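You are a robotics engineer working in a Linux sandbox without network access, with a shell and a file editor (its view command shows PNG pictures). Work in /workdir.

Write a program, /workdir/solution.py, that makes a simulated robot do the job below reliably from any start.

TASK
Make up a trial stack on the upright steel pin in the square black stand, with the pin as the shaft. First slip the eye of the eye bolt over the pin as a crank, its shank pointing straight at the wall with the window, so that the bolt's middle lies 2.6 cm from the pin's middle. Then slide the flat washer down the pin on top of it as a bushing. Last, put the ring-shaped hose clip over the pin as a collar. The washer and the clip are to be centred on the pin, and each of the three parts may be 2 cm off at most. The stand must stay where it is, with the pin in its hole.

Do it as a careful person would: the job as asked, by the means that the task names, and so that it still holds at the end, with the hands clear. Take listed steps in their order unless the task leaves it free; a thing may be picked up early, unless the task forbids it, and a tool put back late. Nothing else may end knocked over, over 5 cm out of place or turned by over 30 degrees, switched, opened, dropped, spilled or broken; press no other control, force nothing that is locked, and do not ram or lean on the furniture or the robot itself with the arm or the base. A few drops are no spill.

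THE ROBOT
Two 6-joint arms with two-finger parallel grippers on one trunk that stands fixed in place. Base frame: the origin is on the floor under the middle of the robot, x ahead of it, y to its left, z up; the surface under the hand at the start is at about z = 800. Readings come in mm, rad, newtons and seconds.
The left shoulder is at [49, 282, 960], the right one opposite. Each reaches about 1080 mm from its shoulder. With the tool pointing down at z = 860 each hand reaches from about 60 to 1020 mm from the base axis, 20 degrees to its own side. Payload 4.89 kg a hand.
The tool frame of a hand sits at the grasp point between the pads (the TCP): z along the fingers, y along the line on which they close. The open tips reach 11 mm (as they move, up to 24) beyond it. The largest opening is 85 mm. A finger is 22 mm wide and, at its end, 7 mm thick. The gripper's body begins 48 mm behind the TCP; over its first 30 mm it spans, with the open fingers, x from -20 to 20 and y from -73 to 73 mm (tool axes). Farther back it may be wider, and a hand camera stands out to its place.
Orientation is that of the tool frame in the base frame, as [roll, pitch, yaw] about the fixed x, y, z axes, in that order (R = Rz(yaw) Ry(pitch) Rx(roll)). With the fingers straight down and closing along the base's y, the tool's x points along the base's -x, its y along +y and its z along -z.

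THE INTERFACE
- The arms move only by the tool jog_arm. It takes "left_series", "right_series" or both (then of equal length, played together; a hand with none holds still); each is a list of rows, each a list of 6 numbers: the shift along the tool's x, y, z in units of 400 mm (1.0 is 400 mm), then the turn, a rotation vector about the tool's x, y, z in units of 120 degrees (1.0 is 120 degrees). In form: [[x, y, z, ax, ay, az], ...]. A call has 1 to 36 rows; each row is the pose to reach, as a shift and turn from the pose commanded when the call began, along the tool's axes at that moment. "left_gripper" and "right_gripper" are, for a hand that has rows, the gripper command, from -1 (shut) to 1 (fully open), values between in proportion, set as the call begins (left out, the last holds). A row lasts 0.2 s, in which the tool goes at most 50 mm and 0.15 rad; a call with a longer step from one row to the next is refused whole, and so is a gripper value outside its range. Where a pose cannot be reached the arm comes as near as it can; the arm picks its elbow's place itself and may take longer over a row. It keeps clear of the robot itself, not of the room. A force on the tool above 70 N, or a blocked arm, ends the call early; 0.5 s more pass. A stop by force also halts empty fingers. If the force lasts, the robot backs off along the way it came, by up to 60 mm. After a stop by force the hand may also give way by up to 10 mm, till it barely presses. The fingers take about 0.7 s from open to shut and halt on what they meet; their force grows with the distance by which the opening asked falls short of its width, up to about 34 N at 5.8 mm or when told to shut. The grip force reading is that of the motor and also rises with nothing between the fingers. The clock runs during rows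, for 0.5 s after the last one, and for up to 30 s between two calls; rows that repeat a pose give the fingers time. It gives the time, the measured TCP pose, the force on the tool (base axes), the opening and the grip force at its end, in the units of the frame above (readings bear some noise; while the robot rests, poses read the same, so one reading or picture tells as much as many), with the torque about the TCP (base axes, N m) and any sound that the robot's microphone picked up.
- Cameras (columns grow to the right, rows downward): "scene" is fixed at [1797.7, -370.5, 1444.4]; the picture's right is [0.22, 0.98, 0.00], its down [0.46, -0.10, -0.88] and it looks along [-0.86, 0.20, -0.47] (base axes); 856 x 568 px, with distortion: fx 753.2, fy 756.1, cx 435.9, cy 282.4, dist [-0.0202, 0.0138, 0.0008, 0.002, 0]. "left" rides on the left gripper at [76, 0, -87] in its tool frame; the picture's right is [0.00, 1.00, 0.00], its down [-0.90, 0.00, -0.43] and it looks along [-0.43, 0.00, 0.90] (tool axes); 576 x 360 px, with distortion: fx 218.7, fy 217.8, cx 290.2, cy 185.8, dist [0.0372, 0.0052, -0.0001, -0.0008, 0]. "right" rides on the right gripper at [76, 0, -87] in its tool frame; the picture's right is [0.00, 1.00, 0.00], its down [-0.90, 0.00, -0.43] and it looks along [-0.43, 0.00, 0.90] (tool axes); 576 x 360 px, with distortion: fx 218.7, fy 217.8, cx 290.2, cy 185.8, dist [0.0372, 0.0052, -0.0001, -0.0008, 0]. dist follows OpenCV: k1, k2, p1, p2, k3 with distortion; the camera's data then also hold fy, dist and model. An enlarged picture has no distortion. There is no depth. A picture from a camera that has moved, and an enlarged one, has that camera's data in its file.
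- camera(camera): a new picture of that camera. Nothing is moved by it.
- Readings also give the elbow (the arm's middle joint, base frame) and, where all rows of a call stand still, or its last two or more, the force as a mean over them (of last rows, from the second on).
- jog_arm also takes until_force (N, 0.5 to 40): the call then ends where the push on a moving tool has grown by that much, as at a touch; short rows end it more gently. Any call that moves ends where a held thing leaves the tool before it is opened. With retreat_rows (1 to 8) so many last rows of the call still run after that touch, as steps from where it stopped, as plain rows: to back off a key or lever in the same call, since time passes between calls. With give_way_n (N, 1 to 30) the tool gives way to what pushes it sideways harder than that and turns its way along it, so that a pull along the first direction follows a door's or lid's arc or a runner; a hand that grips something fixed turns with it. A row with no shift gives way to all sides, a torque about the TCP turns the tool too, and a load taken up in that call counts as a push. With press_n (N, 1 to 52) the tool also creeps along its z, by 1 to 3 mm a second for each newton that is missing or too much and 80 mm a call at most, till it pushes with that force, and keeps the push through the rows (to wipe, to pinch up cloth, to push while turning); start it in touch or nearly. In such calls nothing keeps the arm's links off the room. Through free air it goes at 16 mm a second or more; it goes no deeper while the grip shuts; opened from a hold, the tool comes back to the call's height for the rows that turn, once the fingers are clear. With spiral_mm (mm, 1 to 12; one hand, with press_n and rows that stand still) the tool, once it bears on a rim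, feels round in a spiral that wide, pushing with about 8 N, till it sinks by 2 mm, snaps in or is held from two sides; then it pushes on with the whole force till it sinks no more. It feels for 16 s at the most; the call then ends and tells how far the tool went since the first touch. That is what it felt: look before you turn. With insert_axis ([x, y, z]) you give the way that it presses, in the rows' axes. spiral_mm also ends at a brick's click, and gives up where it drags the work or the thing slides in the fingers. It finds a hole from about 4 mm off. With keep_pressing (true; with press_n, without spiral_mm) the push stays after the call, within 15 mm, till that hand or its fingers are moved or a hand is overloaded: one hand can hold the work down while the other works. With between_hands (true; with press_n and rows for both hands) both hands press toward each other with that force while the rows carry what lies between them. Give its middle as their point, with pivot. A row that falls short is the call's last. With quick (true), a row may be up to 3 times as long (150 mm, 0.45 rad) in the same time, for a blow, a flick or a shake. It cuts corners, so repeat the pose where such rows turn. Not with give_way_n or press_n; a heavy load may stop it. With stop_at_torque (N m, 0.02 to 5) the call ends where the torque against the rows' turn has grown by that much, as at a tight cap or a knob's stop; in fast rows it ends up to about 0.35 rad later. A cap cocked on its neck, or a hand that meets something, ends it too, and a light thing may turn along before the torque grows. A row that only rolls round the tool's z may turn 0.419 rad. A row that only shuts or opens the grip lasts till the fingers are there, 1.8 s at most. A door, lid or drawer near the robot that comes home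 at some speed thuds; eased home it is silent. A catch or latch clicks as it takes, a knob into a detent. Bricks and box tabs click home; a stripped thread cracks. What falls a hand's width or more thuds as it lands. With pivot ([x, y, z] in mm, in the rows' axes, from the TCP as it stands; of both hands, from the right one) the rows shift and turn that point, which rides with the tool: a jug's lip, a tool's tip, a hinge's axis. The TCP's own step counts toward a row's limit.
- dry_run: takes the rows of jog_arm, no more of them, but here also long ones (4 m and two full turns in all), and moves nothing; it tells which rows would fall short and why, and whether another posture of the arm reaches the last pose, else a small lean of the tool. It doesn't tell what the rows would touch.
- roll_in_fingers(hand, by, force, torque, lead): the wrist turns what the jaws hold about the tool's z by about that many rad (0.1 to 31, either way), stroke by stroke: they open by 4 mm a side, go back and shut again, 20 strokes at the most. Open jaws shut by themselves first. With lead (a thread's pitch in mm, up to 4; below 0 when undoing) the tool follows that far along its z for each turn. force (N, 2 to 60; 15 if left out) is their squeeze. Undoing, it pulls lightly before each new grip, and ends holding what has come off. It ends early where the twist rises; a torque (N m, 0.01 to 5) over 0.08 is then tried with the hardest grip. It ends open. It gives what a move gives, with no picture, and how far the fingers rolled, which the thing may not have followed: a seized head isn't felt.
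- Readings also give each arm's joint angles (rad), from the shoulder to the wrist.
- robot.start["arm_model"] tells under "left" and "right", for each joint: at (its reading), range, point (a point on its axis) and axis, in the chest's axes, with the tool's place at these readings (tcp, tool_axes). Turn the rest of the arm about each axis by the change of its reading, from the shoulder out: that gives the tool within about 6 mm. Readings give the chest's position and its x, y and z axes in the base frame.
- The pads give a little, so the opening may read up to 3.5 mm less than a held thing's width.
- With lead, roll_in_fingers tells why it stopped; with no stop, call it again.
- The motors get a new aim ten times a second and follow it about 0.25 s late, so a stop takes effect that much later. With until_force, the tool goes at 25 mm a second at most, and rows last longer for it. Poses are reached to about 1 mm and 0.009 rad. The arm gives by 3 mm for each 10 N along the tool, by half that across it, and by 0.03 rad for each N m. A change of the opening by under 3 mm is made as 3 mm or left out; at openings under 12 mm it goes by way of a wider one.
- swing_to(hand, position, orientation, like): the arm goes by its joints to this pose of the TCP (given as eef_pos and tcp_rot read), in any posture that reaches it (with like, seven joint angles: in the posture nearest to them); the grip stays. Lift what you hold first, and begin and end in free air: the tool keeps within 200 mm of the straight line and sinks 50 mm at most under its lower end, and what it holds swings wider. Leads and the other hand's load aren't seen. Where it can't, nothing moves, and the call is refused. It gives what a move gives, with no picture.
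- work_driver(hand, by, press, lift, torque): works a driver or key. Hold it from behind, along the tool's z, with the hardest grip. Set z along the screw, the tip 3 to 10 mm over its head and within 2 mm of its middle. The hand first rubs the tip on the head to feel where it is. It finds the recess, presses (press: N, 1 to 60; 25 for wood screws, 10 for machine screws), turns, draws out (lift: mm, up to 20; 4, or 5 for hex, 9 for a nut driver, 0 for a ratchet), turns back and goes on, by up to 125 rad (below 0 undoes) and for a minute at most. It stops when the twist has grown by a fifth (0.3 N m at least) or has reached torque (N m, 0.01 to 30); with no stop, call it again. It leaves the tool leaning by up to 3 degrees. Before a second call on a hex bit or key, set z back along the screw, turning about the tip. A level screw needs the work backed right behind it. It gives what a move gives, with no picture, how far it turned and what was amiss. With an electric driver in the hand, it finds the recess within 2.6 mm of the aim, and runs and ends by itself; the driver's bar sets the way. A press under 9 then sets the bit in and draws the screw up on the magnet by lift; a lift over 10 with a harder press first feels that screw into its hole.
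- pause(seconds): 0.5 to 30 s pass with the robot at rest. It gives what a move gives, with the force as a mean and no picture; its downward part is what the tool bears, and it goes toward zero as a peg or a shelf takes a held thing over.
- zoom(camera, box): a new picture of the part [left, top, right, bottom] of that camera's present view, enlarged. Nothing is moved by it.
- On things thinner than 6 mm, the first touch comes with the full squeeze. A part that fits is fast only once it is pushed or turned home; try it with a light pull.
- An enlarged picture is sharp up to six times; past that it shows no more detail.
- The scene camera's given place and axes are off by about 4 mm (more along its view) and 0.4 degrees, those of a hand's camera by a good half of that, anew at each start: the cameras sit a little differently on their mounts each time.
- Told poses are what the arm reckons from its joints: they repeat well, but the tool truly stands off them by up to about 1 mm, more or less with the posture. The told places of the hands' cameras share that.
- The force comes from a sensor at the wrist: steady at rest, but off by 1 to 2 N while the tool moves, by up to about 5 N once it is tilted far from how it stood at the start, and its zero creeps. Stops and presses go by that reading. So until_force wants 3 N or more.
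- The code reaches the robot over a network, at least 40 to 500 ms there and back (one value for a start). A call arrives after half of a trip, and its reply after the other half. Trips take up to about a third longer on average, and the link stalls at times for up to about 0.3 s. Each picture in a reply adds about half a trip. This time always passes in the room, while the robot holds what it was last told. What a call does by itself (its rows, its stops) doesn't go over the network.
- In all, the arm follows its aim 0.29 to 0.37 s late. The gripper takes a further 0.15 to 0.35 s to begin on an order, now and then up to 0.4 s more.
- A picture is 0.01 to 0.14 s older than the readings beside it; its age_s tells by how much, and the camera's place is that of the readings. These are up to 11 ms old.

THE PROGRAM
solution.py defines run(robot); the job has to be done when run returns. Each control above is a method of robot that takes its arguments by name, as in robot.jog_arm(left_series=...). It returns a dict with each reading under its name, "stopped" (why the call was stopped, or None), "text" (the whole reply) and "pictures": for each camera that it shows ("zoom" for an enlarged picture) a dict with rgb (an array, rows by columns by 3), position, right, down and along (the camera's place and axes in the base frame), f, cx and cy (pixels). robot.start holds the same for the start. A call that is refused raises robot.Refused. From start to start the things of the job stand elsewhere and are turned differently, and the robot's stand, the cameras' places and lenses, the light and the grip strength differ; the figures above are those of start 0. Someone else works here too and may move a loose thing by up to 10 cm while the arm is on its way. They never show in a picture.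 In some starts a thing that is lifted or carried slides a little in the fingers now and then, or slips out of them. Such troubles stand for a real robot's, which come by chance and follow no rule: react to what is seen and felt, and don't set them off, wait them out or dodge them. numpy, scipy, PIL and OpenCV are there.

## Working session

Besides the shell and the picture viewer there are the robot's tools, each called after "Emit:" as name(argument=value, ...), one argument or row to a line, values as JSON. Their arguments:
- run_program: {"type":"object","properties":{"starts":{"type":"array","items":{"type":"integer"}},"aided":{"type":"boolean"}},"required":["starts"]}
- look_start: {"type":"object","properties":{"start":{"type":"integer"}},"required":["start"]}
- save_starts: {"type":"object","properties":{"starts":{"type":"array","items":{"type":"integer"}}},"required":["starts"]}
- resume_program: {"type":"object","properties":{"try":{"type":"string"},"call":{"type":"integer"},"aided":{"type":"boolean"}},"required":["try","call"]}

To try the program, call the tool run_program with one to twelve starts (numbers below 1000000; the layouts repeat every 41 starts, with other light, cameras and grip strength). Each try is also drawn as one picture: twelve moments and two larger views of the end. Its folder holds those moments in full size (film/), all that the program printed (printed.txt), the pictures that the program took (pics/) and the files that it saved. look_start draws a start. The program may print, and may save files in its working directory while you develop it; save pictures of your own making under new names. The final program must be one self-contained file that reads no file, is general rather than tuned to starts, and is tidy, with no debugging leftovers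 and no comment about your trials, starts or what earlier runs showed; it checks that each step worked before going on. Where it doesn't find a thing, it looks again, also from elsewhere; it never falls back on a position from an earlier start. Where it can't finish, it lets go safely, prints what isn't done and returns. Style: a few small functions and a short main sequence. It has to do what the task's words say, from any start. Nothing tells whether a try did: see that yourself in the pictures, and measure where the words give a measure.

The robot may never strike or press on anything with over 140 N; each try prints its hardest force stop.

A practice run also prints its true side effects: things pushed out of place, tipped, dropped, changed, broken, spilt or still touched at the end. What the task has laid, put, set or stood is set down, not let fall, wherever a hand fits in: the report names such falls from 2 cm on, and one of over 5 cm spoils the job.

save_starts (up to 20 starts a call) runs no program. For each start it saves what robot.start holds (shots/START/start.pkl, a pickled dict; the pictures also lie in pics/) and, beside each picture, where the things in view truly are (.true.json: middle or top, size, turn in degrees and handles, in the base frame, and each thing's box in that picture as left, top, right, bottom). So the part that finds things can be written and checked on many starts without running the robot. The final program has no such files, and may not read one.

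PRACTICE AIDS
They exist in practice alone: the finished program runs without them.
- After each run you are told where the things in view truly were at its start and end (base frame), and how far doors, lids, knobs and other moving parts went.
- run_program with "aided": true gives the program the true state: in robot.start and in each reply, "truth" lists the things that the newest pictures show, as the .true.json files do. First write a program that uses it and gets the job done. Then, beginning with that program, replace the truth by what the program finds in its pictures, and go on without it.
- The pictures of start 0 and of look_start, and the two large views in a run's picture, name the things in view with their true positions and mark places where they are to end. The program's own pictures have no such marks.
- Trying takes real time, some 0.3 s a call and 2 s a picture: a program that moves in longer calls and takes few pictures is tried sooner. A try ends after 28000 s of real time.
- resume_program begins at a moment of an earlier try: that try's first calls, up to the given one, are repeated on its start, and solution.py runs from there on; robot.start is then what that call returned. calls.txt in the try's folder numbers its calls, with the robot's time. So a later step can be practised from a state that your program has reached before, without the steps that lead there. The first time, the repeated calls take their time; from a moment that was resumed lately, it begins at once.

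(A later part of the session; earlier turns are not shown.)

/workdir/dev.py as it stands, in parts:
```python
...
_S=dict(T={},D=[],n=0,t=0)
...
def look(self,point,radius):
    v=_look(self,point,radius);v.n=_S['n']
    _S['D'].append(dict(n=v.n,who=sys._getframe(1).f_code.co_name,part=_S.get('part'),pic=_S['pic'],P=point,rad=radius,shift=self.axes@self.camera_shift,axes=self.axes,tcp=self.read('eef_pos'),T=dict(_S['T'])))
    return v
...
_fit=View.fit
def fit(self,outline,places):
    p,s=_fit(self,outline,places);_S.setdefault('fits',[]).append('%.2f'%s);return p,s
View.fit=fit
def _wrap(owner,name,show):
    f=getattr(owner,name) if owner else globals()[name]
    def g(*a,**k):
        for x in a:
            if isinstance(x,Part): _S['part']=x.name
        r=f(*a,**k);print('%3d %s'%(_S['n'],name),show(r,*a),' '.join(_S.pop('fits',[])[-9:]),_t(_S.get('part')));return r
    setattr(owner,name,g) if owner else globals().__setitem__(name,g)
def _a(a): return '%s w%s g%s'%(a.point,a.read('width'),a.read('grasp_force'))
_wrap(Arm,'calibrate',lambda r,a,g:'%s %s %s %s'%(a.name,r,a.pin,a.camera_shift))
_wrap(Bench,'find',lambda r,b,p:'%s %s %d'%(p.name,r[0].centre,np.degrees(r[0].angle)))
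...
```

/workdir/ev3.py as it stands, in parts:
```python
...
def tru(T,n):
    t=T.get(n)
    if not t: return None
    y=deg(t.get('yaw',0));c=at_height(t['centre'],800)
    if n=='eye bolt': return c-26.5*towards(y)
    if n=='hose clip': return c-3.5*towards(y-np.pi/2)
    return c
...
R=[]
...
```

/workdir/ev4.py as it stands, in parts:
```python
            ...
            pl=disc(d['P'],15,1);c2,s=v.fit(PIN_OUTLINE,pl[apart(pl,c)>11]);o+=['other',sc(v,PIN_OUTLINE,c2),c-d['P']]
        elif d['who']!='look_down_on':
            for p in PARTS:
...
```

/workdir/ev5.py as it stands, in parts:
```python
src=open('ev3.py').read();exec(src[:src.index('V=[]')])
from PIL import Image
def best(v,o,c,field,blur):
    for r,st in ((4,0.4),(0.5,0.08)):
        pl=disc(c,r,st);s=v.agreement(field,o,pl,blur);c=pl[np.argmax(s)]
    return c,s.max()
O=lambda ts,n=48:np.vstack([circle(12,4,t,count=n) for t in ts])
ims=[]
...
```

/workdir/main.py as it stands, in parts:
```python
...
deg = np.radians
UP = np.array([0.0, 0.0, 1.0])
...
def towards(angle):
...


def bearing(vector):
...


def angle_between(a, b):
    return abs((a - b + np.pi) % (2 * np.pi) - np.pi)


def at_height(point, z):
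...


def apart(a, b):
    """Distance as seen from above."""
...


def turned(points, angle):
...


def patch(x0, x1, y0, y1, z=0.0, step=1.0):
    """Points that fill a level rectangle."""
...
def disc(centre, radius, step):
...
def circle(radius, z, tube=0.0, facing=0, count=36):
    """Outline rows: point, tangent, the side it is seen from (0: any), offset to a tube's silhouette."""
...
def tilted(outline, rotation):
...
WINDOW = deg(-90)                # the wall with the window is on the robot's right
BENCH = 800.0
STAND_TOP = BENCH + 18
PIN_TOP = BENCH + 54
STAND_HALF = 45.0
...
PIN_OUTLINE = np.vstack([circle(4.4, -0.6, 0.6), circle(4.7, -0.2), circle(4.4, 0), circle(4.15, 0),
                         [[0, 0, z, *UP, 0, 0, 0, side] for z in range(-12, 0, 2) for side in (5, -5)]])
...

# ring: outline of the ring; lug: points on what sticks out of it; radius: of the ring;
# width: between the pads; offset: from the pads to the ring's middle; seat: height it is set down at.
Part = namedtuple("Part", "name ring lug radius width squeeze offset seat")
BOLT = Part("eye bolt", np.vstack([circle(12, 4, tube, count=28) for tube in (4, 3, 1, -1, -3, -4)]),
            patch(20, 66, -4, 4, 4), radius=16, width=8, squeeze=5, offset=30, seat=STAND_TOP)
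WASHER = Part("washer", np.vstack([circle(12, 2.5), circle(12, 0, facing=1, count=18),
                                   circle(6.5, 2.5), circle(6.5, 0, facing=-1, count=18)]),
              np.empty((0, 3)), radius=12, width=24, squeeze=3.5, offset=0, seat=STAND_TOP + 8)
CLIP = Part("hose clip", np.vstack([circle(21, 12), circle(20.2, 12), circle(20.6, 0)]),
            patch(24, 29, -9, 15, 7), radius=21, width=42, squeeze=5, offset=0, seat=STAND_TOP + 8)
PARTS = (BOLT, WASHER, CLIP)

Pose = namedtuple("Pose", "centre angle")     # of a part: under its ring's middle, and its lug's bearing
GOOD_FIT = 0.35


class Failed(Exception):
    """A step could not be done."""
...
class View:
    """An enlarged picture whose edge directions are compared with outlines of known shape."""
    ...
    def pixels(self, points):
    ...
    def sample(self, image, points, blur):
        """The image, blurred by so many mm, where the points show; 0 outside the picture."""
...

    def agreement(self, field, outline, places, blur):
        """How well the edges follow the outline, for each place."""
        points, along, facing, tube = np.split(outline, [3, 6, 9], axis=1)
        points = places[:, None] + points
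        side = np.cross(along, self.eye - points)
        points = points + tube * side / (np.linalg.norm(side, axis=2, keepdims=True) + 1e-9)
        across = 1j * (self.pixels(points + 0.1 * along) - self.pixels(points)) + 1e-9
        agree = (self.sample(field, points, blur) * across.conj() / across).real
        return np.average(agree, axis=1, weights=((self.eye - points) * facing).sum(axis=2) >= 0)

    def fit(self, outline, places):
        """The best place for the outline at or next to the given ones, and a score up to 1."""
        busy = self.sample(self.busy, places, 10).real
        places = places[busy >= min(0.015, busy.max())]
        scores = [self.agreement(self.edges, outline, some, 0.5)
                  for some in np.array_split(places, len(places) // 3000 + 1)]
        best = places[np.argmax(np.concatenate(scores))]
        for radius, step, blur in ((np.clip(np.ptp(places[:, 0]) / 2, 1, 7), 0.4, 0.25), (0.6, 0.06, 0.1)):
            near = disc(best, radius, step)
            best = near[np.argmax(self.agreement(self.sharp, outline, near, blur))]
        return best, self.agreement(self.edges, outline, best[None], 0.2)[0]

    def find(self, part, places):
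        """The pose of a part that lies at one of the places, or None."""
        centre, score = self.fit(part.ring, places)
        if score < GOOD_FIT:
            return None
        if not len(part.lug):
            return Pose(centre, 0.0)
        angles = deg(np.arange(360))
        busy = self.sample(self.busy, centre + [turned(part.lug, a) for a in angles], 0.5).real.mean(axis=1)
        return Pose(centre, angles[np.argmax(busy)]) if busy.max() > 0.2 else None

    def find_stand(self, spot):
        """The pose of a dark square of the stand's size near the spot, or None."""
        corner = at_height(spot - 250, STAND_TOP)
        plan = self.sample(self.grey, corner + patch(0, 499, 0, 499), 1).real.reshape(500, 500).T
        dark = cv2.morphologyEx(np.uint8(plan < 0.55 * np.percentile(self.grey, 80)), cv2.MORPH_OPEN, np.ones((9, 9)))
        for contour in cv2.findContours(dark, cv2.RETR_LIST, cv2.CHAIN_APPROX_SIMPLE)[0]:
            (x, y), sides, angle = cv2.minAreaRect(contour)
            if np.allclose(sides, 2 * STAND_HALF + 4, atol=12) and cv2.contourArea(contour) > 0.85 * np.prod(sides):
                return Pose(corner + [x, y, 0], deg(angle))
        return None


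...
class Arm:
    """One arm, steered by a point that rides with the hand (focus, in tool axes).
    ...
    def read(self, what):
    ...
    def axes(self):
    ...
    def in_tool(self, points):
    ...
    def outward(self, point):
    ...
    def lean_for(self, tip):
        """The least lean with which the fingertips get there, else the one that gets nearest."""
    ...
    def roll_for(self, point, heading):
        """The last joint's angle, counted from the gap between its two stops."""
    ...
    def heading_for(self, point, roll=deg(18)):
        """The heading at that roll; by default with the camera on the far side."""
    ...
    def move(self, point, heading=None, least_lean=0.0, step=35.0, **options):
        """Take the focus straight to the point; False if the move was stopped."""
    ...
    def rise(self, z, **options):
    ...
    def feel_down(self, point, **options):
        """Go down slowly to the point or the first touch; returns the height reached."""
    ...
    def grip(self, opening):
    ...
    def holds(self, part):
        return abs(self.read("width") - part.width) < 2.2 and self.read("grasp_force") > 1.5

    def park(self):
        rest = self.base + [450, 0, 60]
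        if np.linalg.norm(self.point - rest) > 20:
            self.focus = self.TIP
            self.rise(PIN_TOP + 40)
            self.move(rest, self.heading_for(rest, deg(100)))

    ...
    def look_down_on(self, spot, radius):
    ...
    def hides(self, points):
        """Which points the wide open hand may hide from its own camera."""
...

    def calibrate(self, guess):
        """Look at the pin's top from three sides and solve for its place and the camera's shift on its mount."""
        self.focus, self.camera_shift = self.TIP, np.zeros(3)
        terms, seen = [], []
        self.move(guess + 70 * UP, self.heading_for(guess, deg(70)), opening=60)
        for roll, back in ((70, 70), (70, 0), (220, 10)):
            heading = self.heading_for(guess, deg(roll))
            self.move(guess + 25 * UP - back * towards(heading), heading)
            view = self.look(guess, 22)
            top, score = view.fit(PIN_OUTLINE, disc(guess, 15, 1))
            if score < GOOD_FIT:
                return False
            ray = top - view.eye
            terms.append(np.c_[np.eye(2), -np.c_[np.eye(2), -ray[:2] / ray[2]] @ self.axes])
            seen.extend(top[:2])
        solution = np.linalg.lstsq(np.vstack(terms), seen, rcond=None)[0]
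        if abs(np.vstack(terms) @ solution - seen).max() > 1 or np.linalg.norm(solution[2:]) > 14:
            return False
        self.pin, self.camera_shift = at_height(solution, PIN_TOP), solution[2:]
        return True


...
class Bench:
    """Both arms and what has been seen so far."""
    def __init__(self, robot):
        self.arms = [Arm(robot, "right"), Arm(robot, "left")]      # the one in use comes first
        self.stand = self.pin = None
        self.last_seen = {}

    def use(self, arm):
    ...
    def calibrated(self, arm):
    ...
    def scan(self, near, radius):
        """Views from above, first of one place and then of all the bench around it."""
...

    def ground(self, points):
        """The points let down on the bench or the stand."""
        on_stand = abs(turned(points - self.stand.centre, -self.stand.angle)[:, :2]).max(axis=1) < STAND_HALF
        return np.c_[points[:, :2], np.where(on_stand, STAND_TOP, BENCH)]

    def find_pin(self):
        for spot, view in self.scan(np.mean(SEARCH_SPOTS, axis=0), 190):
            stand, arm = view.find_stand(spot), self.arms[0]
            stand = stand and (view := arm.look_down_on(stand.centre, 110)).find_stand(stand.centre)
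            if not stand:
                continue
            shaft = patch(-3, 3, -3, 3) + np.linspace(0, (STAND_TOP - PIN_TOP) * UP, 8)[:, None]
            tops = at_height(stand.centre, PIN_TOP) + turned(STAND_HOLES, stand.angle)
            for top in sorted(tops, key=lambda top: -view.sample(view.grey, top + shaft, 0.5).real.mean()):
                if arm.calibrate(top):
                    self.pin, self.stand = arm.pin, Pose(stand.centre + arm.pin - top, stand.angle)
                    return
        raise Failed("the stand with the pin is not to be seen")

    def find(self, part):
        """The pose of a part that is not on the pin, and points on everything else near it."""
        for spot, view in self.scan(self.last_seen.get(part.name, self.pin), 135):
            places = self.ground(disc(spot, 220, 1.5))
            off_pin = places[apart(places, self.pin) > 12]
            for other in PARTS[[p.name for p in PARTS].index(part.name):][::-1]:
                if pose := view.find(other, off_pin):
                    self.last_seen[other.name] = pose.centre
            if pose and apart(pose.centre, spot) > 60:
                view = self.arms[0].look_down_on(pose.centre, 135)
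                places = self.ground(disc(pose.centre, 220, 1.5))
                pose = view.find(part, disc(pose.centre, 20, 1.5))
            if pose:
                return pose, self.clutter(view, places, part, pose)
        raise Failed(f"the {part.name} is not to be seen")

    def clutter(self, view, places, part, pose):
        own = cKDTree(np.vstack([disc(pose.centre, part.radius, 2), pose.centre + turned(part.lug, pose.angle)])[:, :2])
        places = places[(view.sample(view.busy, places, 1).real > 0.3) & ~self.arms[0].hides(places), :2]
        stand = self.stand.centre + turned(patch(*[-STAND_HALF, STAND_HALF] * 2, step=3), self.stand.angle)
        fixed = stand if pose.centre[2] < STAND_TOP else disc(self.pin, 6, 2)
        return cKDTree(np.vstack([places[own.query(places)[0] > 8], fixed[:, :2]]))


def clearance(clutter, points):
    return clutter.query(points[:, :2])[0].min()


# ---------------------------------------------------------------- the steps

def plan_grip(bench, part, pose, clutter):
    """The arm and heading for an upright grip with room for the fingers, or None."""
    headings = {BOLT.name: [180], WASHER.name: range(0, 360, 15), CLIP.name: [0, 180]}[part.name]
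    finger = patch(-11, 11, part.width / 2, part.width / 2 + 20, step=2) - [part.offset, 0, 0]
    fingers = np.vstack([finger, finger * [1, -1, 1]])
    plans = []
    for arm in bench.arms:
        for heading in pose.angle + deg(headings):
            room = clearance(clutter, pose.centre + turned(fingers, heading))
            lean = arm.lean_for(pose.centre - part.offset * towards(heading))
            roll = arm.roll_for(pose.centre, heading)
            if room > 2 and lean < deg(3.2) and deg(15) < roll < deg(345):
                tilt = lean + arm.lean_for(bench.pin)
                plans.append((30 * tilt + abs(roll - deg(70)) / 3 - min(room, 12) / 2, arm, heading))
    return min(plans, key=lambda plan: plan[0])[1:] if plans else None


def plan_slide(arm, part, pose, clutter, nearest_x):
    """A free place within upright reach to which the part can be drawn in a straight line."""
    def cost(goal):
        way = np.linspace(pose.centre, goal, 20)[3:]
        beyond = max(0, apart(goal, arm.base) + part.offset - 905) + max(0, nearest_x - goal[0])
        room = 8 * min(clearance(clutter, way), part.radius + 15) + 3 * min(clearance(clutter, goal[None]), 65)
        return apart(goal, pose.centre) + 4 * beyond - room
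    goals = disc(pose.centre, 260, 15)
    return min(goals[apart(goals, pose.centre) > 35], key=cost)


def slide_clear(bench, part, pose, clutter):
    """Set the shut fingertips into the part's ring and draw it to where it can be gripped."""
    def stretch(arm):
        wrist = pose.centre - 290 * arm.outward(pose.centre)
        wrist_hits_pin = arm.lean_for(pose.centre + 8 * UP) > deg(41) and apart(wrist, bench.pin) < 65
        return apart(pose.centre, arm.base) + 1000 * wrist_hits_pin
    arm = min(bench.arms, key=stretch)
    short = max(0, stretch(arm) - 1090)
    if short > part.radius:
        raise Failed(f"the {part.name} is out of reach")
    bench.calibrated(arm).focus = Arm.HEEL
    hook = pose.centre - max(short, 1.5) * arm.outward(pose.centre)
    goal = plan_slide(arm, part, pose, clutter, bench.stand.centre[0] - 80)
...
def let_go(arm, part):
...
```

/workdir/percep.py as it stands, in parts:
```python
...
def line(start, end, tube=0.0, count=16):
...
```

View /workdir/pics/a.png

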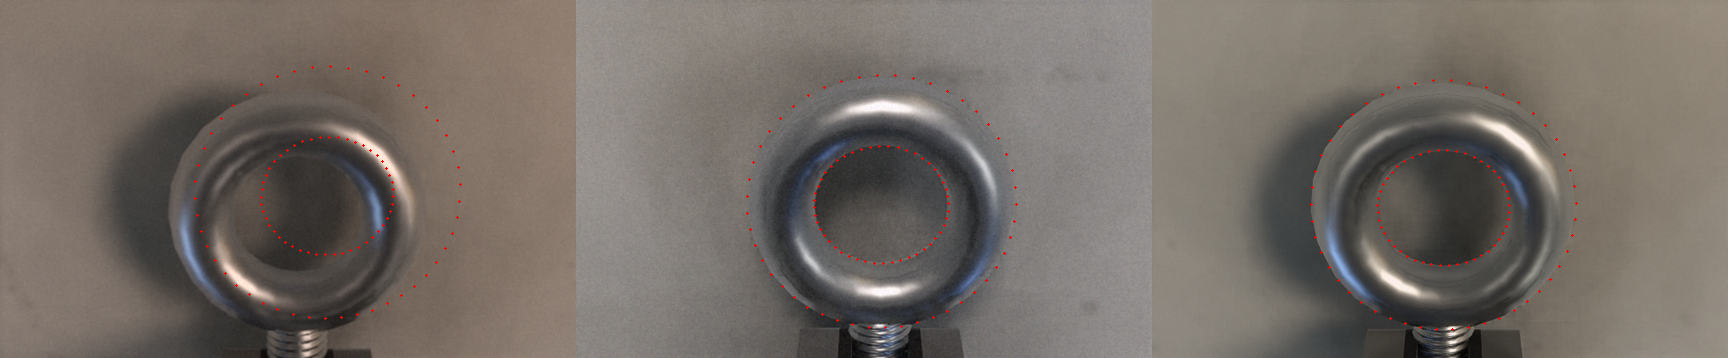

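```bash
cd /workdir && cat > ev6.py <<'E'
src=open('ev5.py').read();exec(src[:src.index('ims=[]')])
PN={p.name:p for p in PARTS};R={}
for f in sorted(glob.glob('runs/0[01][09]*/data.pkl')):
    k=0
    for d in pickle.load(open(f,'rb')):
        if d['who']=='look_down_on' or ('009_start0' in f and d['n'] in (54,) or '009_start0' in f and d['n']>60): continue
        v=View(d['pic'],d['P'],d['shift'])
        if d['who']=='aim': k+=1
        if d['who']=='calibrate' or (d['who']=='aim' and k%2): n,ol='pin',PIN_OUTLINE
        else:
            n={24:'eye bolt',61:'eye bolt',20:'washer',27:'washer'}.get(d['rad'],'hose clip');ol=PN[n].ring
        c0,_=v.fit(ol,disc(d['P'],12,1))
        R.setdefault(n,[]).append([apart(best(v,ol,c0,fl,b)[0],c0) for fl,b in ((v.edges,.5),(v.edges,.25),(v.edges,.12),(v.sharp,.5))])
        if d['who']=='aim' and n!='pin':
            for lab,fl,b in (('e',v.edges,.25),('s',v.sharp,.15)):
              o=[]
              for t in range(-4,17,4):
                r=tilted(ol,Rotation.from_rotvec(-deg(t)*d['axes'][:,1]).as_matrix())
                s,dz,c=max((best(v,r,c0+(c0-v.eye)*dz/(c0-v.eye)[2],fl,b)[::-1][0],dz,0) for dz in range(-10,4))
                o.append('t%d dz%d %.2f'%(t,dz,s))
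              print(f[9:-9],d['n'],n,lab,' | '.join(o),d['T'][n]['centre'][2],d['T'][n]['tilt'])
for n in R: print(n,len(R[n]),np.mean(R[n],0),np.max(R[n],0))
E
python3 ev6.py
```

```text
start0 47 eye bolt e t-4 dz-3 0.68 | t0 dz-5 0.71 | t4 dz-7 0.72 | t8 dz-8 0.73 | t12 dz-9 0.73 | t16 dz-9 0.72 862.0 9
start0 47 eye bolt s t-4 dz-7 7.31 | t0 dz-4 7.51 | t4 dz-7 7.91 | t8 dz-8 8.09 | t12 dz-9 8.02 | t16 dz-9 7.92 862.0 9
start3 35 eye bolt e t-4 dz0 0.57 | t0 dz-1 0.59 | t4 dz-3 0.58 | t8 dz-4 0.56 | t12 dz-5 0.55 | t16 dz-6 0.55 865.0 0
start3 35 eye bolt s t-4 dz0 6.70 | t0 dz-2 7.19 | t4 dz-3 6.98 | t8 dz-2 6.47 | t12 dz-1 6.45 | t16 dz-1 6.27 865.0 0
start3 75 washer e t-4 dz-2 0.82 | t0 dz-4 0.86 | t4 dz-7 0.83 | t8 dz-10 0.78 | t12 dz-10 0.70 | t16 dz-10 0.66 862.0 0
start3 75 washer s t-4 dz-1 15.44 | t0 dz-4 17.22 | t4 dz-6 15.29 | t8 dz-8 12.85 | t12 dz-4 11.08 | t16 dz-5 10.49 862.0 0
start3 100 hose clip e t-4 dz-1 0.47 | t0 dz0 0.48 | t4 dz-4 0.47 | t8 dz1 0.45 | t12 dz-1 0.41 | t16 dz-2 0.36 869.0 0
start3 100 hose clip s t-4 dz-1 7.44 | t0 dz1 7.42 | t4 dz-5 6.82 | t8 dz1 5.92 | t12 dz-2 5.42 | t16 dz-3 4.79 869.0 0
start7 45 eye bolt e t-4 dz0 0.67 | t0 dz-1 0.68 | t4 dz-3 0.68 | t8 dz-4 0.66 | t12 dz-5 0.65 | t16 dz-2 0.65 865.0 3
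start7 45 eye bolt s t-4 dz0 7.51 | t0 dz-1 7.86 | t4 dz-2 7.46 | t8 dz0 7.19 | t12 dz-1 7.19 | t16 dz-1 7.12 865.0 3
start7 81 washer e t-4 dz3 0.13 | t0 dz3 0.14 | t4 dz3 0.14 | t8 dz3 0.14 | t12 dz3 0.14 | t16 dz3 0.15 812.0 70
start7 81 washer s t-4 dz3 1.88 | t0 dz3 1.96 | t4 dz3 2.03 | t8 dz3 2.04 | t12 dz3 2.03 | t16 dz3 2.08 812.0 70
start7 110 washer e t-4 dz1 0.77 | t0 dz-2 0.83 | t4 dz-4 0.81 | t8 dz-7 0.75 | t12 dz-9 0.69 | t16 dz-10 0.64 863.0 180
start7 110 washer s t-4 dz1 14.24 | t0 dz-1 16.80 | t4 dz-4 15.33 | t8 dz-6 12.37 | t12 dz-2 10.72 | t16 dz-4 10.00 863.0 180
start7 139 hose clip e t-4 dz0 0.35 | t0 dz0 0.42 | t4 dz3 0.46 | t8 dz-1 0.46 | t12 dz2 0.40 | t16 dz0 0.39 869.0 0
start7 139 hose clip s t-4 dz0 4.99 | t0 dz1 6.28 | t4 dz3 6.64 | t8 dz0 6.70 | t12 dz2 5.99 | t16 dz-1 5.43 869.0 0
pin 39 [0.14 0.07 0.08 0.07] [0.31 0.19 0.32 0.14]
eye bolt 59 [0.64 0.52 0.5  0.64] [2.4  2.75 2.94 3.13]
washer 73 [0.22 0.17 0.21 0.2 ] [0.74 1.24 1.83 0.62]
hose clip 6 [0.59 0.45 0.41 0.26] [1.95 2.01 1.92 0.37]
```

```bash
cd /workdir && ls shots/3 shots/3/pics; python3 - <<'E'
import json,glob
for s in range(20):
    fs=glob.glob(f'shots/{s}/pics/*scene*.true.json')
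    T=json.load(open(fs[0]));T=T if isinstance(T,list) else T.get('things',T)
    print(s,[(t['name'][-5:],t.get('size')) for t in T if t['name'] in('washer','eye bolt','hose clip','dowel pin')])
E
```

```text
shots/3:
pics
start.pkl

shots/3/pics:
000_left.json
000_left.png
000_left.true.json
000_right.json
000_right.png
000_right.true.json
000_scene.json
000_scene.png
000_scene.true.json
0 [(' bolt', [85.0, 32.0, 8.0]), ('asher', [24.0, 24.0, 3.0]), (' clip', [42.0, 49.0, 12.0]), ('l pin', [10.0, 10.0, 50.0])]
1 [(' bolt', [85.0, 32.0, 8.0]), ('asher', [24.0, 24.0, 3.0]), (' clip', [42.0, 49.0, 12.0]), ('l pin', [10.0, 10.0, 50.0])]
2 [(' bolt', [85.0, 32.0, 8.0]), ('asher', [24.0, 24.0, 3.0]), (' clip', [42.0, 49.0, 12.0]), ('l pin', [10.0, 10.0, 50.0])]
3 [(' bolt', [85.0, 32.0, 8.0]), ('asher', [24.0, 24.0, 3.0]), (' clip', [42.0, 49.0, 12.0]), ('l pin', [10.0, 10.0, 50.0])]
4 [(' bolt', [85.0, 32.0, 8.0]), ('asher', [24.0, 24.0, 3.0]), (' clip', [42.0, 49.0, 12.0]), ('l pin', [10.0, 10.0, 50.0])]
5 [(' bolt', [85.0, 32.0, 8.0]), ('asher', [24.0, 24.0, 3.0]), (' clip', [42.0, 49.0, 12.0]), ('l pin', [10.0, 10.0, 50.0])]
6 [(' bolt', [85.0, 32.0, 8.0]), ('asher', [24.0, 24.0, 3.0]), (' clip', [42.0, 49.0, 12.0]), ('l pin', [10.0, 10.0, 50.0])]
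7 [(' bolt', [85.0, 32.0, 8.0]), ('asher', [24.0, 24.0, 3.0]), (' clip', [42.0, 49.0, 12.0]), ('l pin', [10.0, 10.0, 50.0])]
8 [(' bolt', [85.0, 32.0, 8.0]), ('asher', [24.0, 24.0, 3.0]), (' clip', [42.0, 49.0, 12.0])]
9 [(' bolt', [85.0, 32.0, 8.0]), ('asher', [24.0, 24.0, 3.0]), (' clip', [42.0, 49.0, 12.0]), ('l pin', [10.0, 10.0, 50.0])]
10 [(' bolt', [85.0, 32.0, 8.0]), ('asher', [24.0, 24.0, 3.0]), (' clip', [42.0, 49.0, 12.0]), ('l pin', [10.0, 10.0, 50.0])]
11 [(' bolt', [85.0, 32.0, 8.0]), ('asher', [24.0, 24.0, 3.0]), (' clip', [42.0, 49.0, 12.0]), ('l pin', [10.0, 10.0, 50.0])]
12 [(' bolt', [85.0, 32.0, 8.0]), ('asher', [24.0, 24.0, 3.0]), (' clip', [42.0, 49.0, 12.0]), ('l pin', [10.0, 10.0, 50.0])]
13 [(' bolt', [85.0, 32.0, 8.0]), ('asher', [24.0, 24.0, 3.0]), (' clip', [42.0, 49.0, 12.0]), ('l pin', [10.0, 10.0, 50.0])]
14 [(' bolt', [85.0, 32.0, 8.0]), ('asher', [24.0, 24.0, 3.0]), (' clip', [42.0, 49.0, 12.0]), ('l pin', [10.0, 10.0, 50.0])]
15 [(' bolt', [85.0, 32.0, 8.0]), ('asher', [24.0, 24.0, 3.0]), (' clip', [42.0, 49.0, 12.0]), ('l pin', [10.0, 10.0, 50.0])]
16 [(' bolt', [85.0, 32.0, 8.0]), ('asher', [24.0, 24.0, 3.0]), (' clip', [42.0, 49.0, 12.0])]
17 [(' bolt', [85.0, 32.0, 8.0]), ('asher', [24.0, 24.0, 3.0]), (' clip', [42.0, 49.0, 12.0])]
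18 [(' bolt', [85.0, 32.0, 8.0]), ('asher', [24.0, 24.0, 3.0]), (' clip', [42.0, 49.0, 12.0]), ('l pin', [10.0, 10.0, 50.0])]
19 [(' bolt', [85.0, 32.0, 8.0]), ('asher', [24.0, 24.0, 3.0]), (' clip', [42.0, 49.0, 12.0]), ('l pin', [10.0, 10.0, 50.0])]
```

```bash
cd /workdir && cp main.py main_v1.py && python3 - <<'E'
s=open('main.py').read()
def rep(a,b,new):
    global s
    i=s.index(a);j=s.index(b,i) if b else len(s)
    s=s[:i]+new+s[j:]
s=s.replace('''def angle_between(a, b):
    return abs((a - b + np.pi) % (2 * np.pi) - np.pi)
''','''def wrapped(angle):
    return (angle + np.pi) % (2 * np.pi) - np.pi
''')
s=s.replace("GOOD_FIT = 0.35","GOOD_FIT = 0.13")
s=s.replace('''BENCH = 800.0
''','''THREADING = WINDOW + np.pi       # the hand's heading at the pin
BENCH = 800.0
''')
rep("    def agreement(self","    def find_stand",'''    def agreement(self, field, outline, places, blur):
        """How well the edges follow the outline, for each place and each visible point of it."""
        visible = ((self.eye - places.mean(axis=0) - outline[:, :3]) * outline[:, 6:9]).sum(axis=1) >= 0
        points, along, _, tube = np.split(outline[visible], [3, 6, 9], axis=1)
        points = places[:, None] + points
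        side = np.cross(along, self.eye - points)
        points = points + tube * side / (np.linalg.norm(side, axis=2, keepdims=True) + 1e-9)
        across = 1j * (self.pixels(points + 0.1 * along) - self.pixels(points)) + 1e-9
        return (self.sample(field, points, blur) * across.conj() / across).real

    def fit(self, outline, places):
        """The best place for the outline at or next to the given ones, and how well its worse half fits."""
        busy = self.sample(self.busy, places, 10).real if len(places) > 3000 else np.ones(len(places))
        places = places[busy >= min(0.015, busy.max())]
        scores = [self.agreement(self.edges, outline, some, 0.5).clip(max=0.5).mean(axis=1)
                  for some in np.array_split(places, len(places) // 3000 + 1)]
        best = places[np.argmax(np.concatenate(scores))]
        for field, radius, step, blur in ((self.edges, 5, 0.4, 0.35), (self.sharp, 0.9, 0.08, 0.12)):
            near = disc(best, radius, step)
            best = near[np.argmax(self.agreement(field, outline, near, blur).mean(axis=1))]
        agree = np.sort(self.agreement(self.edges, outline, best[None], 0.3)[0])
        return Fit(best, agree[:len(agree) // 2].mean())

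    def fit_swivelled(self, outline, centre, pivot, axis):
        """The same for a ring that may have tipped about an axis through the pivot."""
        swivels = Rotation.from_rotvec(np.outer(deg(range(-18, 19, 6)), axis)).as_matrix()
        return max((self.fit(tilted(outline, swivel), disc(pivot + swivel @ (centre - pivot), 9, 1))
                    for swivel in swivels), key=lambda fit: fit.score)

    def recognise(self, part, fit):
        """The pose of the part if the fitted ring is its own, told by its lug or its flat face; else None."""
        if fit.score < GOOD_FIT:
            return None
        if part is WASHER:
            flat = self.agreement(self.edges, circle(9, 2.5), fit.place[None], 0.5).mean() < 0.3
            return Pose(fit.place, 0.0) if flat else None
        angles = deg(np.arange(360))
        busy = self.sample(self.busy, fit.place + [turned(part.lug, a) for a in angles], 0.5).real.mean(axis=1)
        return Pose(fit.place, angles[np.argmax(busy)]) if busy.max() > 0.2 else None

    def find(self, part, places):
        """The pose of a part that lies at one of the places, or None."""
        while len(places) and (fit := self.fit(part.ring, places)).score > GOOD_FIT:
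            if pose := self.recognise(part, fit):
                return pose
            places = places[apart(places, fit.place) > 22]
        return None

''')
s=s.replace('''Pose = namedtuple("Pose", "centre angle")     # of a part: under its ring's middle, and its lug's bearing
''','''Pose = namedtuple("Pose", "centre angle")     # of a part: under its ring's middle, and its lug's bearing
Fit = namedtuple("Fit", "place score")
''')
s=s.replace('''            if np.allclose(sides, 2 * STAND_HALF + 4, atol=12) and cv2.contourArea(contour) > 0.85 * np.prod(sides):
''','''            filled = cv2.contourArea(cv2.convexHull(contour)) > 0.82 * np.prod(sides)
            if filled and np.allclose(sides, 2 * STAND_HALF + 4, atol=12):
''')
s=s.replace('''    def calibrate(self, guess):''','''    def sees_pin(self):
        """Look whether the pin is still in its place, and take that place anew."""
        fit = self.look(self.pin, 22).fit(PIN_OUTLINE, disc(self.pin, 10, 1))
        if fit.score > 2 * GOOD_FIT:
            self.pin = fit.place
        return fit.score > 2 * GOOD_FIT

    def calibrate(self, guess):''')
rep("    def ground(self","    def find_pin",'''    def on_stand(self, points, margin=0):
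        return abs(turned(points - self.stand.centre, -self.stand.angle)[:, :2]).max(axis=1) < STAND_HALF + margin

    def ground(self, points):
        """The points let down on the bench or the stand."""
        return np.c_[points[:, :2], np.where(self.on_stand(points), STAND_TOP, BENCH)]

''')
s=s.replace('''                    self.pin, self.stand = arm.pin, Pose(stand.centre + arm.pin - top, stand.angle)
''','''                    self.pin, self.stand = arm.pin, Pose(stand.centre + arm.pin - top, stand.angle)
                    self.arms[1].pin = None
''')
rep("    def find(self, part):","def clearance",'''    def find(self, part):
        """The pose of a part that is yet to be stacked, and points on everything else near it."""
        for spot, view in self.scan(self.last_seen.get(part.name, self.pin), 135):
            places = self.ground(disc(spot, 220, 1.5))
            for other in reversed(self.waiting):
                if pose := view.find(other, places[(apart(places, self.pin) > 12) | (other is BOLT)]):
                    self.last_seen[other.name] = pose.centre
            if pose and apart(pose.centre, spot) > 60:
                view = self.arms[0].look_down_on(pose.centre, 135)
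                pose = view.find(part, disc(pose.centre, 20, 1.5))
            if pose:
                return pose, self.clutter(view, part, pose)
        raise Failed(f"the {part.name} is not to be seen")

    def clutter(self, view, part, pose):
        places = disc(at_height(pose.centre, BENCH), 280, 1.5)
        places = places[view.sample(view.busy, places, 1).real > 0.3]
        own = cKDTree(footprint(part, pose)[:, :2]).query(places[:, :2])[0] < 8
        seen = places[~(own | self.arms[0].hides(places) | self.on_stand(places, 10))]
        if pose.centre[2] < STAND_TOP:
            known = self.stand.centre + turned(patch(*[-STAND_HALF, STAND_HALF] * 2, step=3), self.stand.angle)
        else:
            known = disc(self.pin, 6, 2) if part is BOLT else footprint(BOLT, Pose(self.pin, WINDOW))
        return cKDTree(np.vstack([seen, known])[:, :2])


def footprint(part, pose):
    return np.vstack([disc(pose.centre, part.radius, 2), pose.centre + turned(part.lug, pose.angle)])


''')
s=s.replace('''        self.last_seen = {}
''','''        self.waiting, self.last_seen = list(PARTS), {}
''')
rep("def plan_grip",None,'''def plan_grip(bench, part, pose, clutter):
    """The arm and heading for an upright grip with room for the fingers, or None."""
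    finger = patch(-11, 11, part.width / 2, part.width / 2 + 20, step=2) - [part.offset, 0, 0]
    fingers = np.vstack([finger, finger * [1, -1, 1]])
    plans = []
    for arm in bench.arms:
        for heading in pose.angle + deg(part.headings):
            room = clearance(clutter, pose.centre + turned(fingers, heading))
            lean = arm.lean_for(pose.centre - part.offset * towards(heading))
            roll = arm.roll_for(pose.centre, heading)
            if room > 2 and lean < deg(3.2) and deg(15) < roll < deg(345):
                tilt, turn = lean + arm.lean_for(bench.pin), abs(roll - arm.roll_for(bench.pin, THREADING))
                plans.append((30 * tilt + turn / 3 + (arm.pin is None) / 2 - min(room, 12) / 2, arm, heading))
    return min(plans, key=lambda plan: plan[0])[1:] if plans else None


def plan_slide(bench, arm, part, pose, clutter):
    """A free place within upright reach to which the part can be drawn in a straight line."""
    def cost(goal):
        way = np.linspace(pose.centre, goal, 20)[3:]
        beyond = max(0, apart(goal, arm.base) + part.offset - 905) + max(0, bench.pin[0] - 80 - goal[0])
        room = 8 * min(clearance(clutter, way), part.radius + 15) + 3 * min(clearance(clutter, goal[None]), 65)
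        return apart(goal, pose.centre) + 4 * beyond - room
    goals = disc(pose.centre, 260, 15)
    if pose.centre[2] > BENCH:
        goals = goals[bench.on_stand(goals, -14)]
    return min(goals[apart(goals, pose.centre) > part.radius], key=cost)


def slide_clear(bench, part, pose, clutter):
    """Set the shut fingertips into the part's ring and draw it to where it can be gripped."""
    def stretch(arm):
        wrist = pose.centre - 290 * arm.outward(pose.centre)
        wrist_hits_pin = arm.lean_for(pose.centre + 8 * UP) > deg(41) and apart(wrist, bench.pin) < 65
        return apart(pose.centre, arm.base) + 1000 * wrist_hits_pin
    arm, lean = min(bench.arms, key=stretch), deg(30)
    short = max(1.5, stretch(arm) - 1090)
    if short > part.radius:
        raise Failed(f"the {part.name} is out of reach")
    bench.calibrated(arm).focus = Arm.HEEL
    back = short * arm.outward(pose.centre)
    above = at_height(pose.centre - 30 * arm.outward(pose.centre), PIN_TOP + 40)
    arm.move(above, arm.heading_for(above), lean, opening=70)
    arm.move(pose.centre - back + 22 * UP, least_lean=lean)
    close = arm.look(pose.centre, part.radius + 20).fit(part.ring, disc(pose.centre, 12, 1))
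    if close.score < GOOD_FIT:
        return
    arm.grip(0)
    hook, goal = close.place - back, plan_slide(bench, arm, part, pose, clutter)
    touch = arm.feel_down(hook - 3 * UP, least_lean=lean)
    if touch < hook[2] + 14:
        z = touch + (1.5 if part is CLIP and touch < hook[2] + 3 else -1.0)
        arm.move(at_height(hook, z), least_lean=lean)
        arm.move(at_height(goal, z), arm.heading_for(goal), lean, step=10)
        bench.last_seen[part.name] = arm.point


def pick_up(arm, part, pose, heading):
    """Look once more from close by, then grip the part; False if it is not in the hand."""
    arm.focus = Arm.TIP + [part.offset, 0, 0]
    arm.move(at_height(pose.centre, PIN_TOP + 25), heading, opening=part.width + 30)
    arm.move(pose.centre + 28 * UP, heading)
    close = arm.look(pose.centre, part.radius + 15 + part.offset).find(part, disc(pose.centre, 12, 1))
    if not close or abs(wrapped(close.angle - pose.angle)) > deg(20):
        return False
    heading += wrapped(close.angle - pose.angle)
    arm.move(close.centre + 18 * UP, heading, step=3, opening=part.width + 14)
    if arm.feel_down(close.centre - 8 * UP, heading=heading) > close.centre[2] + 2:
        return False
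    arm.grip(part.width - part.squeeze)
    if not arm.holds(part):
        arm.grip(part.width + 14)
        return False
    return True


def way_to_stand(bench, arm, part):
    """Points and headings that take the gripped part low round the pin, to a free patch of the stand."""
    start, middle = arm.point, bearing(bench.stand.centre - arm.pin)
    side = wrapped(bearing(start - arm.pin) - middle)
    end = 0 if part is BOLT else np.copysign(deg(40), side)
    sides = np.linspace(side, end, int(abs(side - end) / deg(90)) + 1, endpoint=False)
    z = STAND_TOP + 16
    if apart(start, arm.pin) < 45 + 1.5 * part.offset:
        z, sides = PIN_TOP + 10, []
    points = [arm.pin + 85 * towards(middle + side) for side in sides] + [arm.pin + 50 * towards(middle + end)]
    return [(at_height(start, z), bearing(arm.axes[:, 0]))] + [(at_height(p, z), THREADING) for p in points]


def carry(arm, part, way):
    return all(arm.move(point, heading, step=25) and arm.holds(part) for point, heading in way)


def aim(arm, part, gripped):
    """Measure the pin's top and the held ring side by side; the ring becomes the focus. False if it sits badly."""
    if not arm.sees_pin():
        return False
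    pads = arm.read("eef_pos") + arm.axes @ Arm.TIP
    ring, centre = tilted(part.ring, arm.axes @ gripped.T), pads + part.offset * arm.axes[:, 0]
    fit = arm.look(centre, part.radius + 12).fit_swivelled(ring, centre, pads, arm.axes[:, 1])
    if fit.score > GOOD_FIT:
        arm.focus = arm.in_tool(fit.place)
    return fit.score > GOOD_FIT


def thread(arm, part, gripped):
    """Bring the held part over the pin and down to its seat; True once it is there."""
    beside = at_height(arm.point, PIN_TOP + (5 if part is WASHER else 11))
    for nudge in (0, 0, 0.8, -0.8):
        if not aim(arm, part, gripped):
            break
        over = arm.pin + nudge * towards(THREADING)
        way = [(point, THREADING) for point in (beside, at_height(over, beside[2]), over + 3 * UP)]
        if not carry(arm, part, way):
            break
        if arm.feel_down(at_height(over, part.seat - 2), heading=THREADING) < part.seat + 10:
            return True
        if not carry(arm, part, way[1::-1]):
            break
    return False


def is_seated(arm, part):
    """Look down the pin: does the part lie around it, and the bolt's shank point at the window?"""
    arm.focus = Arm.TIP
    arm.move(arm.pin + 25 * UP - 70 * towards(THREADING), THREADING, opening=85)
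    if not arm.sees_pin():
        return False
    seat = at_height(arm.pin, part.seat)
    view = arm.look(seat, part.radius + 15 + part.offset)
    pose = view.recognise(part, view.fit_swivelled(part.ring, seat, seat, arm.axes[:, 1]))
    return bool(pose) and (part is not BOLT or abs(wrapped(pose.angle - WINDOW)) < deg(12))


def put_on_pin(bench, arm, part):
    """Thread the gripped part, or else lay it back; True if it is then seen on the pin."""
    origin, gripped, way = arm.point, arm.axes, way_to_stand(bench, arm, part)
    balked = not (carry(arm, part, way) and thread(arm, part, gripped)) and arm.holds(part)
    if balked and carry(arm, part, way[::-1]):
        arm.feel_down(origin - 5 * UP)
    bench.last_seen[part.name] = arm.point
    arm.let_go()
    if balked:
        bench.find_pin()
    return not balked and is_seated(arm, part)


def stack(bench, part):
    misses = 0
    for _ in range(12):
        pose, clutter = bench.find(part)
        plan = misses < 2 and plan_grip(bench, part, pose, clutter)
        if not plan:
            slide_clear(bench, part, pose, clutter)
            misses = 0
        elif not pick_up(bench.calibrated(plan[0]), part, pose, plan[1]):
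            misses += 1
        elif put_on_pin(bench, plan[0], part):
            return
    raise Failed(f"the {part.name} could not be put on the pin")


def run(robot):
    bench = Bench(robot)
    try:
        bench.find_pin()
        while bench.waiting:
            stack(bench, bench.waiting[0])
            bench.waiting.pop(0)
        print("The stack is made up.")
    except (Failed, robot.Refused) as trouble:
        print(f"Not done: {', '.join(part.name for part in bench.waiting)} ({trouble}).")
        if bench.arms[0].holds(bench.waiting[0]):
            bench.arms[0].feel_down(at_height(bench.arms[0].point, BENCH))
            bench.arms[0].let_go()
    bench.arms[0].park()
''')
s=s.replace('''    def park(self):''','''    def let_go(self):
        self.grip(self.read("width") + 12)
        self.rise(PIN_TOP + 25)

    def park(self):''')
rep("# ring: outline","PARTS =",'''# ring: outline of the ring; lug: points on what sticks out of it; radius: of the ring;
# width: between the pads; offset: from the pads to the ring's middle; seat: height it is set down at;
# headings: of a hand that can grip it, in degrees from the lug.
Part = namedtuple("Part", "name ring lug radius width squeeze offset seat headings")
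BOLT = Part("eye bolt", np.vstack([circle(12, 4, tube, count=28) for tube in (4, 3, 1, -1, -3, -4)]),
            patch(20, 66, -4, 4, 4),
            radius=16, width=8, squeeze=8, offset=30, seat=STAND_TOP, headings=[180])
WASHER = Part("washer", np.vstack([circle(12, 2.5), circle(12, 0, facing=1, count=18),
                                   circle(6.5, 2.5), circle(6.5, 0, facing=-1, count=18)]), np.empty((0, 3)),
              radius=12, width=24, squeeze=4, offset=0, seat=STAND_TOP + 8, headings=range(0, 360, 15))
CLIP = Part("hose clip", np.vstack([circle(21, 12), circle(20.2, 12), circle(20.6, 0)]),
            patch(24, 29, -9, 15, 7),
            radius=21, width=42, squeeze=6, offset=0, seat=STAND_TOP + 8, headings=[0, 180])
''')
s=s.replace("abs(self.read(\"width\") - part.width) < 2.2","abs(self.read(\"width\") - part.width) < 3")
open('main.py','w').write(s)
d=open('dev.py').read()
i=d.index('def fit(self');j=d.index('def _wrap')
d=d[:i]+'''def fit(self,outline,places):
    f=_fit(self,outline,places)
    if sys._getframe(1).f_code.co_name!='<genexpr>' and (f.score>0.08 or len(places)<3000): _S.setdefault('fits',[]).append('%.2f'%f.score)
    _S['sw']=_S.get('sw',[])[-6:]+[f.score]
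    return f
View.fit=fit
_fs=View.fit_swivelled
def fs(self,*a):
    f=_fs(self,*a);_S.setdefault('fits',[]).append('%.2f@%d'%(f.score,np.argmax(_S['sw'])*6-18));return f
View.fit_swivelled=fs
'''+d[j:]
d=d.replace("[-9:]","[-3:]").replace("lambda r,a,g:'%s %s %s %s'%(a.name,r,a.pin,a.camera_shift)","lambda r,a,g:'%s %s %s'%(a.name,r,a.pin)")
open('dev.py','w').write(d)
E
cat main.py dev.py > solution.py; python3 -c "import solution"
```

```text
(no output)
```

Emit:
run_program(
  starts=[0,7,3],
  aided=true,
)

```text
start 0: the program ran to its end; ended at 323 s after 156 calls; force stops 0; side effects: none; picture: runs/011_start0/film.png
truly, at the start (base frame, mm): eye bolt middle [1055.0, -153.0, 804.0], turned -90.0 degrees; white bench top [945.0, -250.0, 800.0], turned -90.0 degrees; washer middle [702.0, -206.0, 801.0], turned 73.0 degrees; hose clip middle [1007.0, 34.0, 806.0], turned -89.0 degrees; dowel pin middle [863.0, -24.0, 829.0], turned -135.0 degrees
truly, at the end (base frame, mm): eye bolt middle [862.0, -49.0, 822.0], turned -90.0 degrees; white bench top [945.0, -250.0, 800.0], turned -90.0 degrees; washer middle [863.0, -25.0, 827.0], turned 89.0 degrees; hose clip middle [930.0, 20.0, 819.0], turned -67.0 degrees
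truly, parts that move: bench scale tare button slides from 0 (shut) to 2 (open) mm: -0 at the start, -0 to -0 on the way, -0 at the end
 13 calibrate right True [864.1 -24.8 854. ] 0.37 0.61 0.41 
 27 find eye bolt [1056.4 -127.   800. ] 271 0.37 0.32 0.30 T[1055, -153, 804] y-90 t0
 34 slide_clear right[ 901.2 -193.4  801. ] w0.0 g23.5 0.29 T[903, -218, 804] y-90 t0
 37 find eye bolt [ 903.  -191.6  800. ] 272 0.09 0.33 0.33 T[902, -218, 804] y-90 t0
 43 pick_up True right [ 904.1 -190.9  800.2] w7.7 g33.7 0.32 T[904, -218, 804] y-92 t0
 48 aim True pin[864.2 -25.2 854. ] focus[28.   1.3 27.1] w7.7 0.33 0.37@-6 T[864, -101, 838] y-90 t0
 52 thread True [863.8 -24.7 815.8] w7.7 g34.1  T[863, -49, 823] y-90 t0
 57 is_seated True 0.42 0.46@0 T[862, -49, 822] y-90 t0
 76 find washer [ 702.3 -208.   800. ] 0 0.10 0.18 0.17 T[702, -206, 801] y73 t0
 82 pick_up True right [ 703.1 -206.4  799.8] w24.0 g15.9 0.41 T[703, -207, 801] y73 t0
 87 aim True pin[863.5 -24.8 854. ] focus[-0.5  1.1 24. ] w24.0 0.36 0.45@6 T[832, -63, 836] y88 t1
 91 thread True [863.3 -25.1 825.7] w24.0 g16.6  T[863, -25, 827] y88 t0
 96 is_seated True 0.32 0.41@12 T[863, -25, 827] y89 t0
100 find hose clip [1009.7   29.3  800. ] 170 0.40 T[1007, 34, 806] y-89 t0
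107 calibrate left True [863.4 -24.8 854. ] 0.45 0.58 0.38 T[1007, 34, 806] y-89 t0
111 slide_clear left[1008.2   29.9  822.6] w70.4 g0.0 -0.04 T[1010, -28, 806] y-41 t0
114 find hose clip [1013.3  -23.6  800. ] 233 0.28 T[1010, -28, 806] y-41 t0
122 slide_clear right[828.1  60.4 802.4] w0.0 g26.9 0.43 T[930, 20, 819] y-67 t91
Not done: hose clip (the hose clip is not to be seen).
cpu 22

start 7: the program ran to its end; ended at 367 s after 181 calls; force stops 0; side effects: washer was dropped, not set down; washer was let fall 8 cm into its place; picture: runs/011_start7/film.png
truly, at the start (base frame, mm): eye bolt middle [1015.0, -116.0, 804.0], turned -90.0 degrees; white bench top [945.0, -150.0, 800.0], turned -90.0 degrees; washer middle [696.0, 58.0, 801.0], turned -83.0 degrees; hose clip middle [985.0, 117.0, 806.0], turned 168.0 degrees; dowel pin middle [863.0, 76.0, 829.0], turned -135.0 degrees; pin stand middle [863.0, 39.0, 809.0], turned -135.0 degrees
truly, at the end (base frame, mm): eye bolt middle [864.0, 51.0, 822.0], turned -90.0 degrees; white bench top [945.0, -150.0, 800.0], turned -90.0 degrees; washer middle [786.0, 134.0, 801.0], turned -85.0 degrees; hose clip middle [985.0, 117.0, 806.0], turned 168.0 degrees
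9 T[1015, -116, 804] y-90 t0
 32 slide_clear right[ 890.9 -154.7  801.5] w0.0 g26.9 0.41 T[919, -161, 804] y-18 t0
 35 find eye bolt [ 892.6 -150.7  800. ] 342 0.35 0.43 T[919, -161, 804] y-18 t0
 41 pick_up True right [ 890.8 -151.   800.3] w7.6 g36.4 0.46 T[919, -160, 804] y-19 t1
 46 aim True pin[862.2  77.3 854. ] focus[26.4 -0.8 27.1] w7.6 0.33 0.38@-6 T[862, -3, 838] y-90 t1
 50 thread True [862.9  77.6 818.2] w7.6 g37.3  T[863, 51, 824] y-90 t6
 55 is_seated True 0.40 0.50@-18 T[864, 51, 822] y-90 t0
 67 find washer [697.   56.6 800. ] 0 0.60 0.22 0.29 T[696, 58, 801] y-83 t0
 74 calibrate left True [862.3  76.  854. ] 0.42 0.54 0.40 T[696, 58, 801] y-83 t0
 77 pick_up False left [697.1  56.8 828. ] w54.5 g0.1 0.67 T[696, 58, 801] y-83 t0
 81 find washer [695.   56.5 800. ] 0 0.33 T[696, 58, 801] y-83 t0
 85 pick_up False left [693.9  57.  827.5] w54.5 g0.1 0.68 T[696, 58, 801] y-83 t0
 89 find washer [695.1  56.7 800. ] 0 0.33 T[696, 58, 801] y-83 t0
 96 slide_clear left[779.6 111.6 801.9] w0.0 g29.9 0.39 T[772, 102, 801] y-72 t0
 99 find washer [770.6 101.  800. ] 0 0.32 T[771, 103, 801] y-72 t0
103 pick_up False left [770.6 100.9 828.7] w54.0 g0.0 0.67 T[771, 103, 801] y-72 t0
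107 find washer [770.2 101.3 800. ] 0 0.35 T[771, 103, 801] y-72 t0
111 pick_up False left [769.5 100.9 827.8] w54.0 g0.0 0.63 T[771, 103, 801] y-72 t0
115 find washer [770.7 100.9 800. ] 0 0.41 T[771, 103, 801] y-72 t0
122 slide_clear left[779.7 111.2 799.6] w0.0 g27.3 0.42 T[780, 111, 802] y-72 t1
125 find washer [758.2 115.9 800. ] 0 0.40 T[759, 118, 801] y-73 t0
129 pick_up False left [758.3 116.1 828.4] w54.0 g0.0 0.67 T[759, 118, 801] y-73 t0
133 find washer [758.2 116.  800. ] 0 0.40 T[759, 118, 801] y-73 t0
137 pick_up False left [758.1 116.3 828. ] w54.0 g0.0 0.68 T[759, 118, 801] y-73 t0
141 find washer [758.  116.4 800. ] 0 0.34 T[759, 118, 801] y-73 t0
148 slide_clear left[782.5 126.3 801.5] w0.0 g29.7 0.43 T[777, 125, 801] y-77 t0
151 find washer [776.5 123.9 800. ] 0 0.37 T[778, 125, 801] y-77 t0
155 pick_up False left [776.1 124.4 828.3] w54.0 g0.1 0.65 T[778, 125, 801] y-77 t0
163 find washer [776.7 123.7 800. ] 0 0.37 0.21 0.41 T[778, 125, 801] y-77 t0
167 pick_up False left [777.2 123.9 828.2] w54.0 g0.1 0.67 T[778, 125, 801] y-77 t0
171 find washer [776.6 124.2 800. ] 0 0.39 T[778, 125, 801] y-77 t0
178 slide_clear left[786.1 133.7 800. ] w0.0 g27.0 0.40 T[786, 133, 801] y-85 t0
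Not done: washer, hose clip (the washer could not be put on the pin).
cpu 22

start 3: the program ran to its end; ended at 159 s after 77 calls; force stops 0; side effects: none; picture: runs/011_start3/film.png
truly, at the start (base frame, mm): eye bolt middle [798.0, -224.0, 804.0], turned -90.0 degrees; white bench top [845.0, -200.0, 800.0], turned -90.0 degrees; washer middle [615.0, -60.0, 801.0], turned 63.0 degrees; hose clip middle [894.0, 182.0, 806.0], turned -53.0 degrees; dowel pin middle [763.0, 26.0, 829.0], turned -135.0 degrees; pin stand middle [763.0, -11.0, 809.0], turned -135.0 degrees
truly, at the end (base frame, mm): eye bolt middle [763.0, 1.0, 822.0], turned -90.0 degrees; white bench top [845.0, -200.0, 800.0], turned -90.0 degrees; washer middle [615.0, -60.0, 801.0], turned 63.0 degrees; hose clip middle [894.0, 182.0, 806.0], turned -53.0 degrees
truly, parts that move: pendant reverse key slides from 0 (shut) to 2 (open) mm: -0 at the start, -0 to -0 on the way, -0 at the end; copier power key slides from 0 (shut) to 2 (open) mm: -0 at the start, -0 to -0 on the way, -0 at the end; bench scale tare button slides from 0 (shut) to 2 (open) mm: -0 at the start, -0 to -0 on the way, -0 at the end
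 13 calibrate right True [761.7  25.7 854. ] 0.32 0.53 0.53 
 23 find eye bolt [ 795.8 -198.4  800. ] 272 0.32 0.23 0.33 T[798, -224, 804] y-90 t0
 29 pick_up True right [ 797.5 -196.7  799.8] w7.4 g29.0 0.29 T[796, -224, 804] y-92 t0
 34 aim True pin[761.7  25.5 854. ] focus[27.9 -1.7 27.1] w7.4 0.37 0.30@-6 T[762, -51, 838] y-90 t0
 38 thread True [762.4  26.  815.6] w7.4 g30.1  T[764, 1, 823] y-90 t0
 43 is_seated True 0.37 0.45@0 T[763, 1, 822] y-90 t0
Not done: washer, hose clip (the washer is not to be seen).
cpu 16
```

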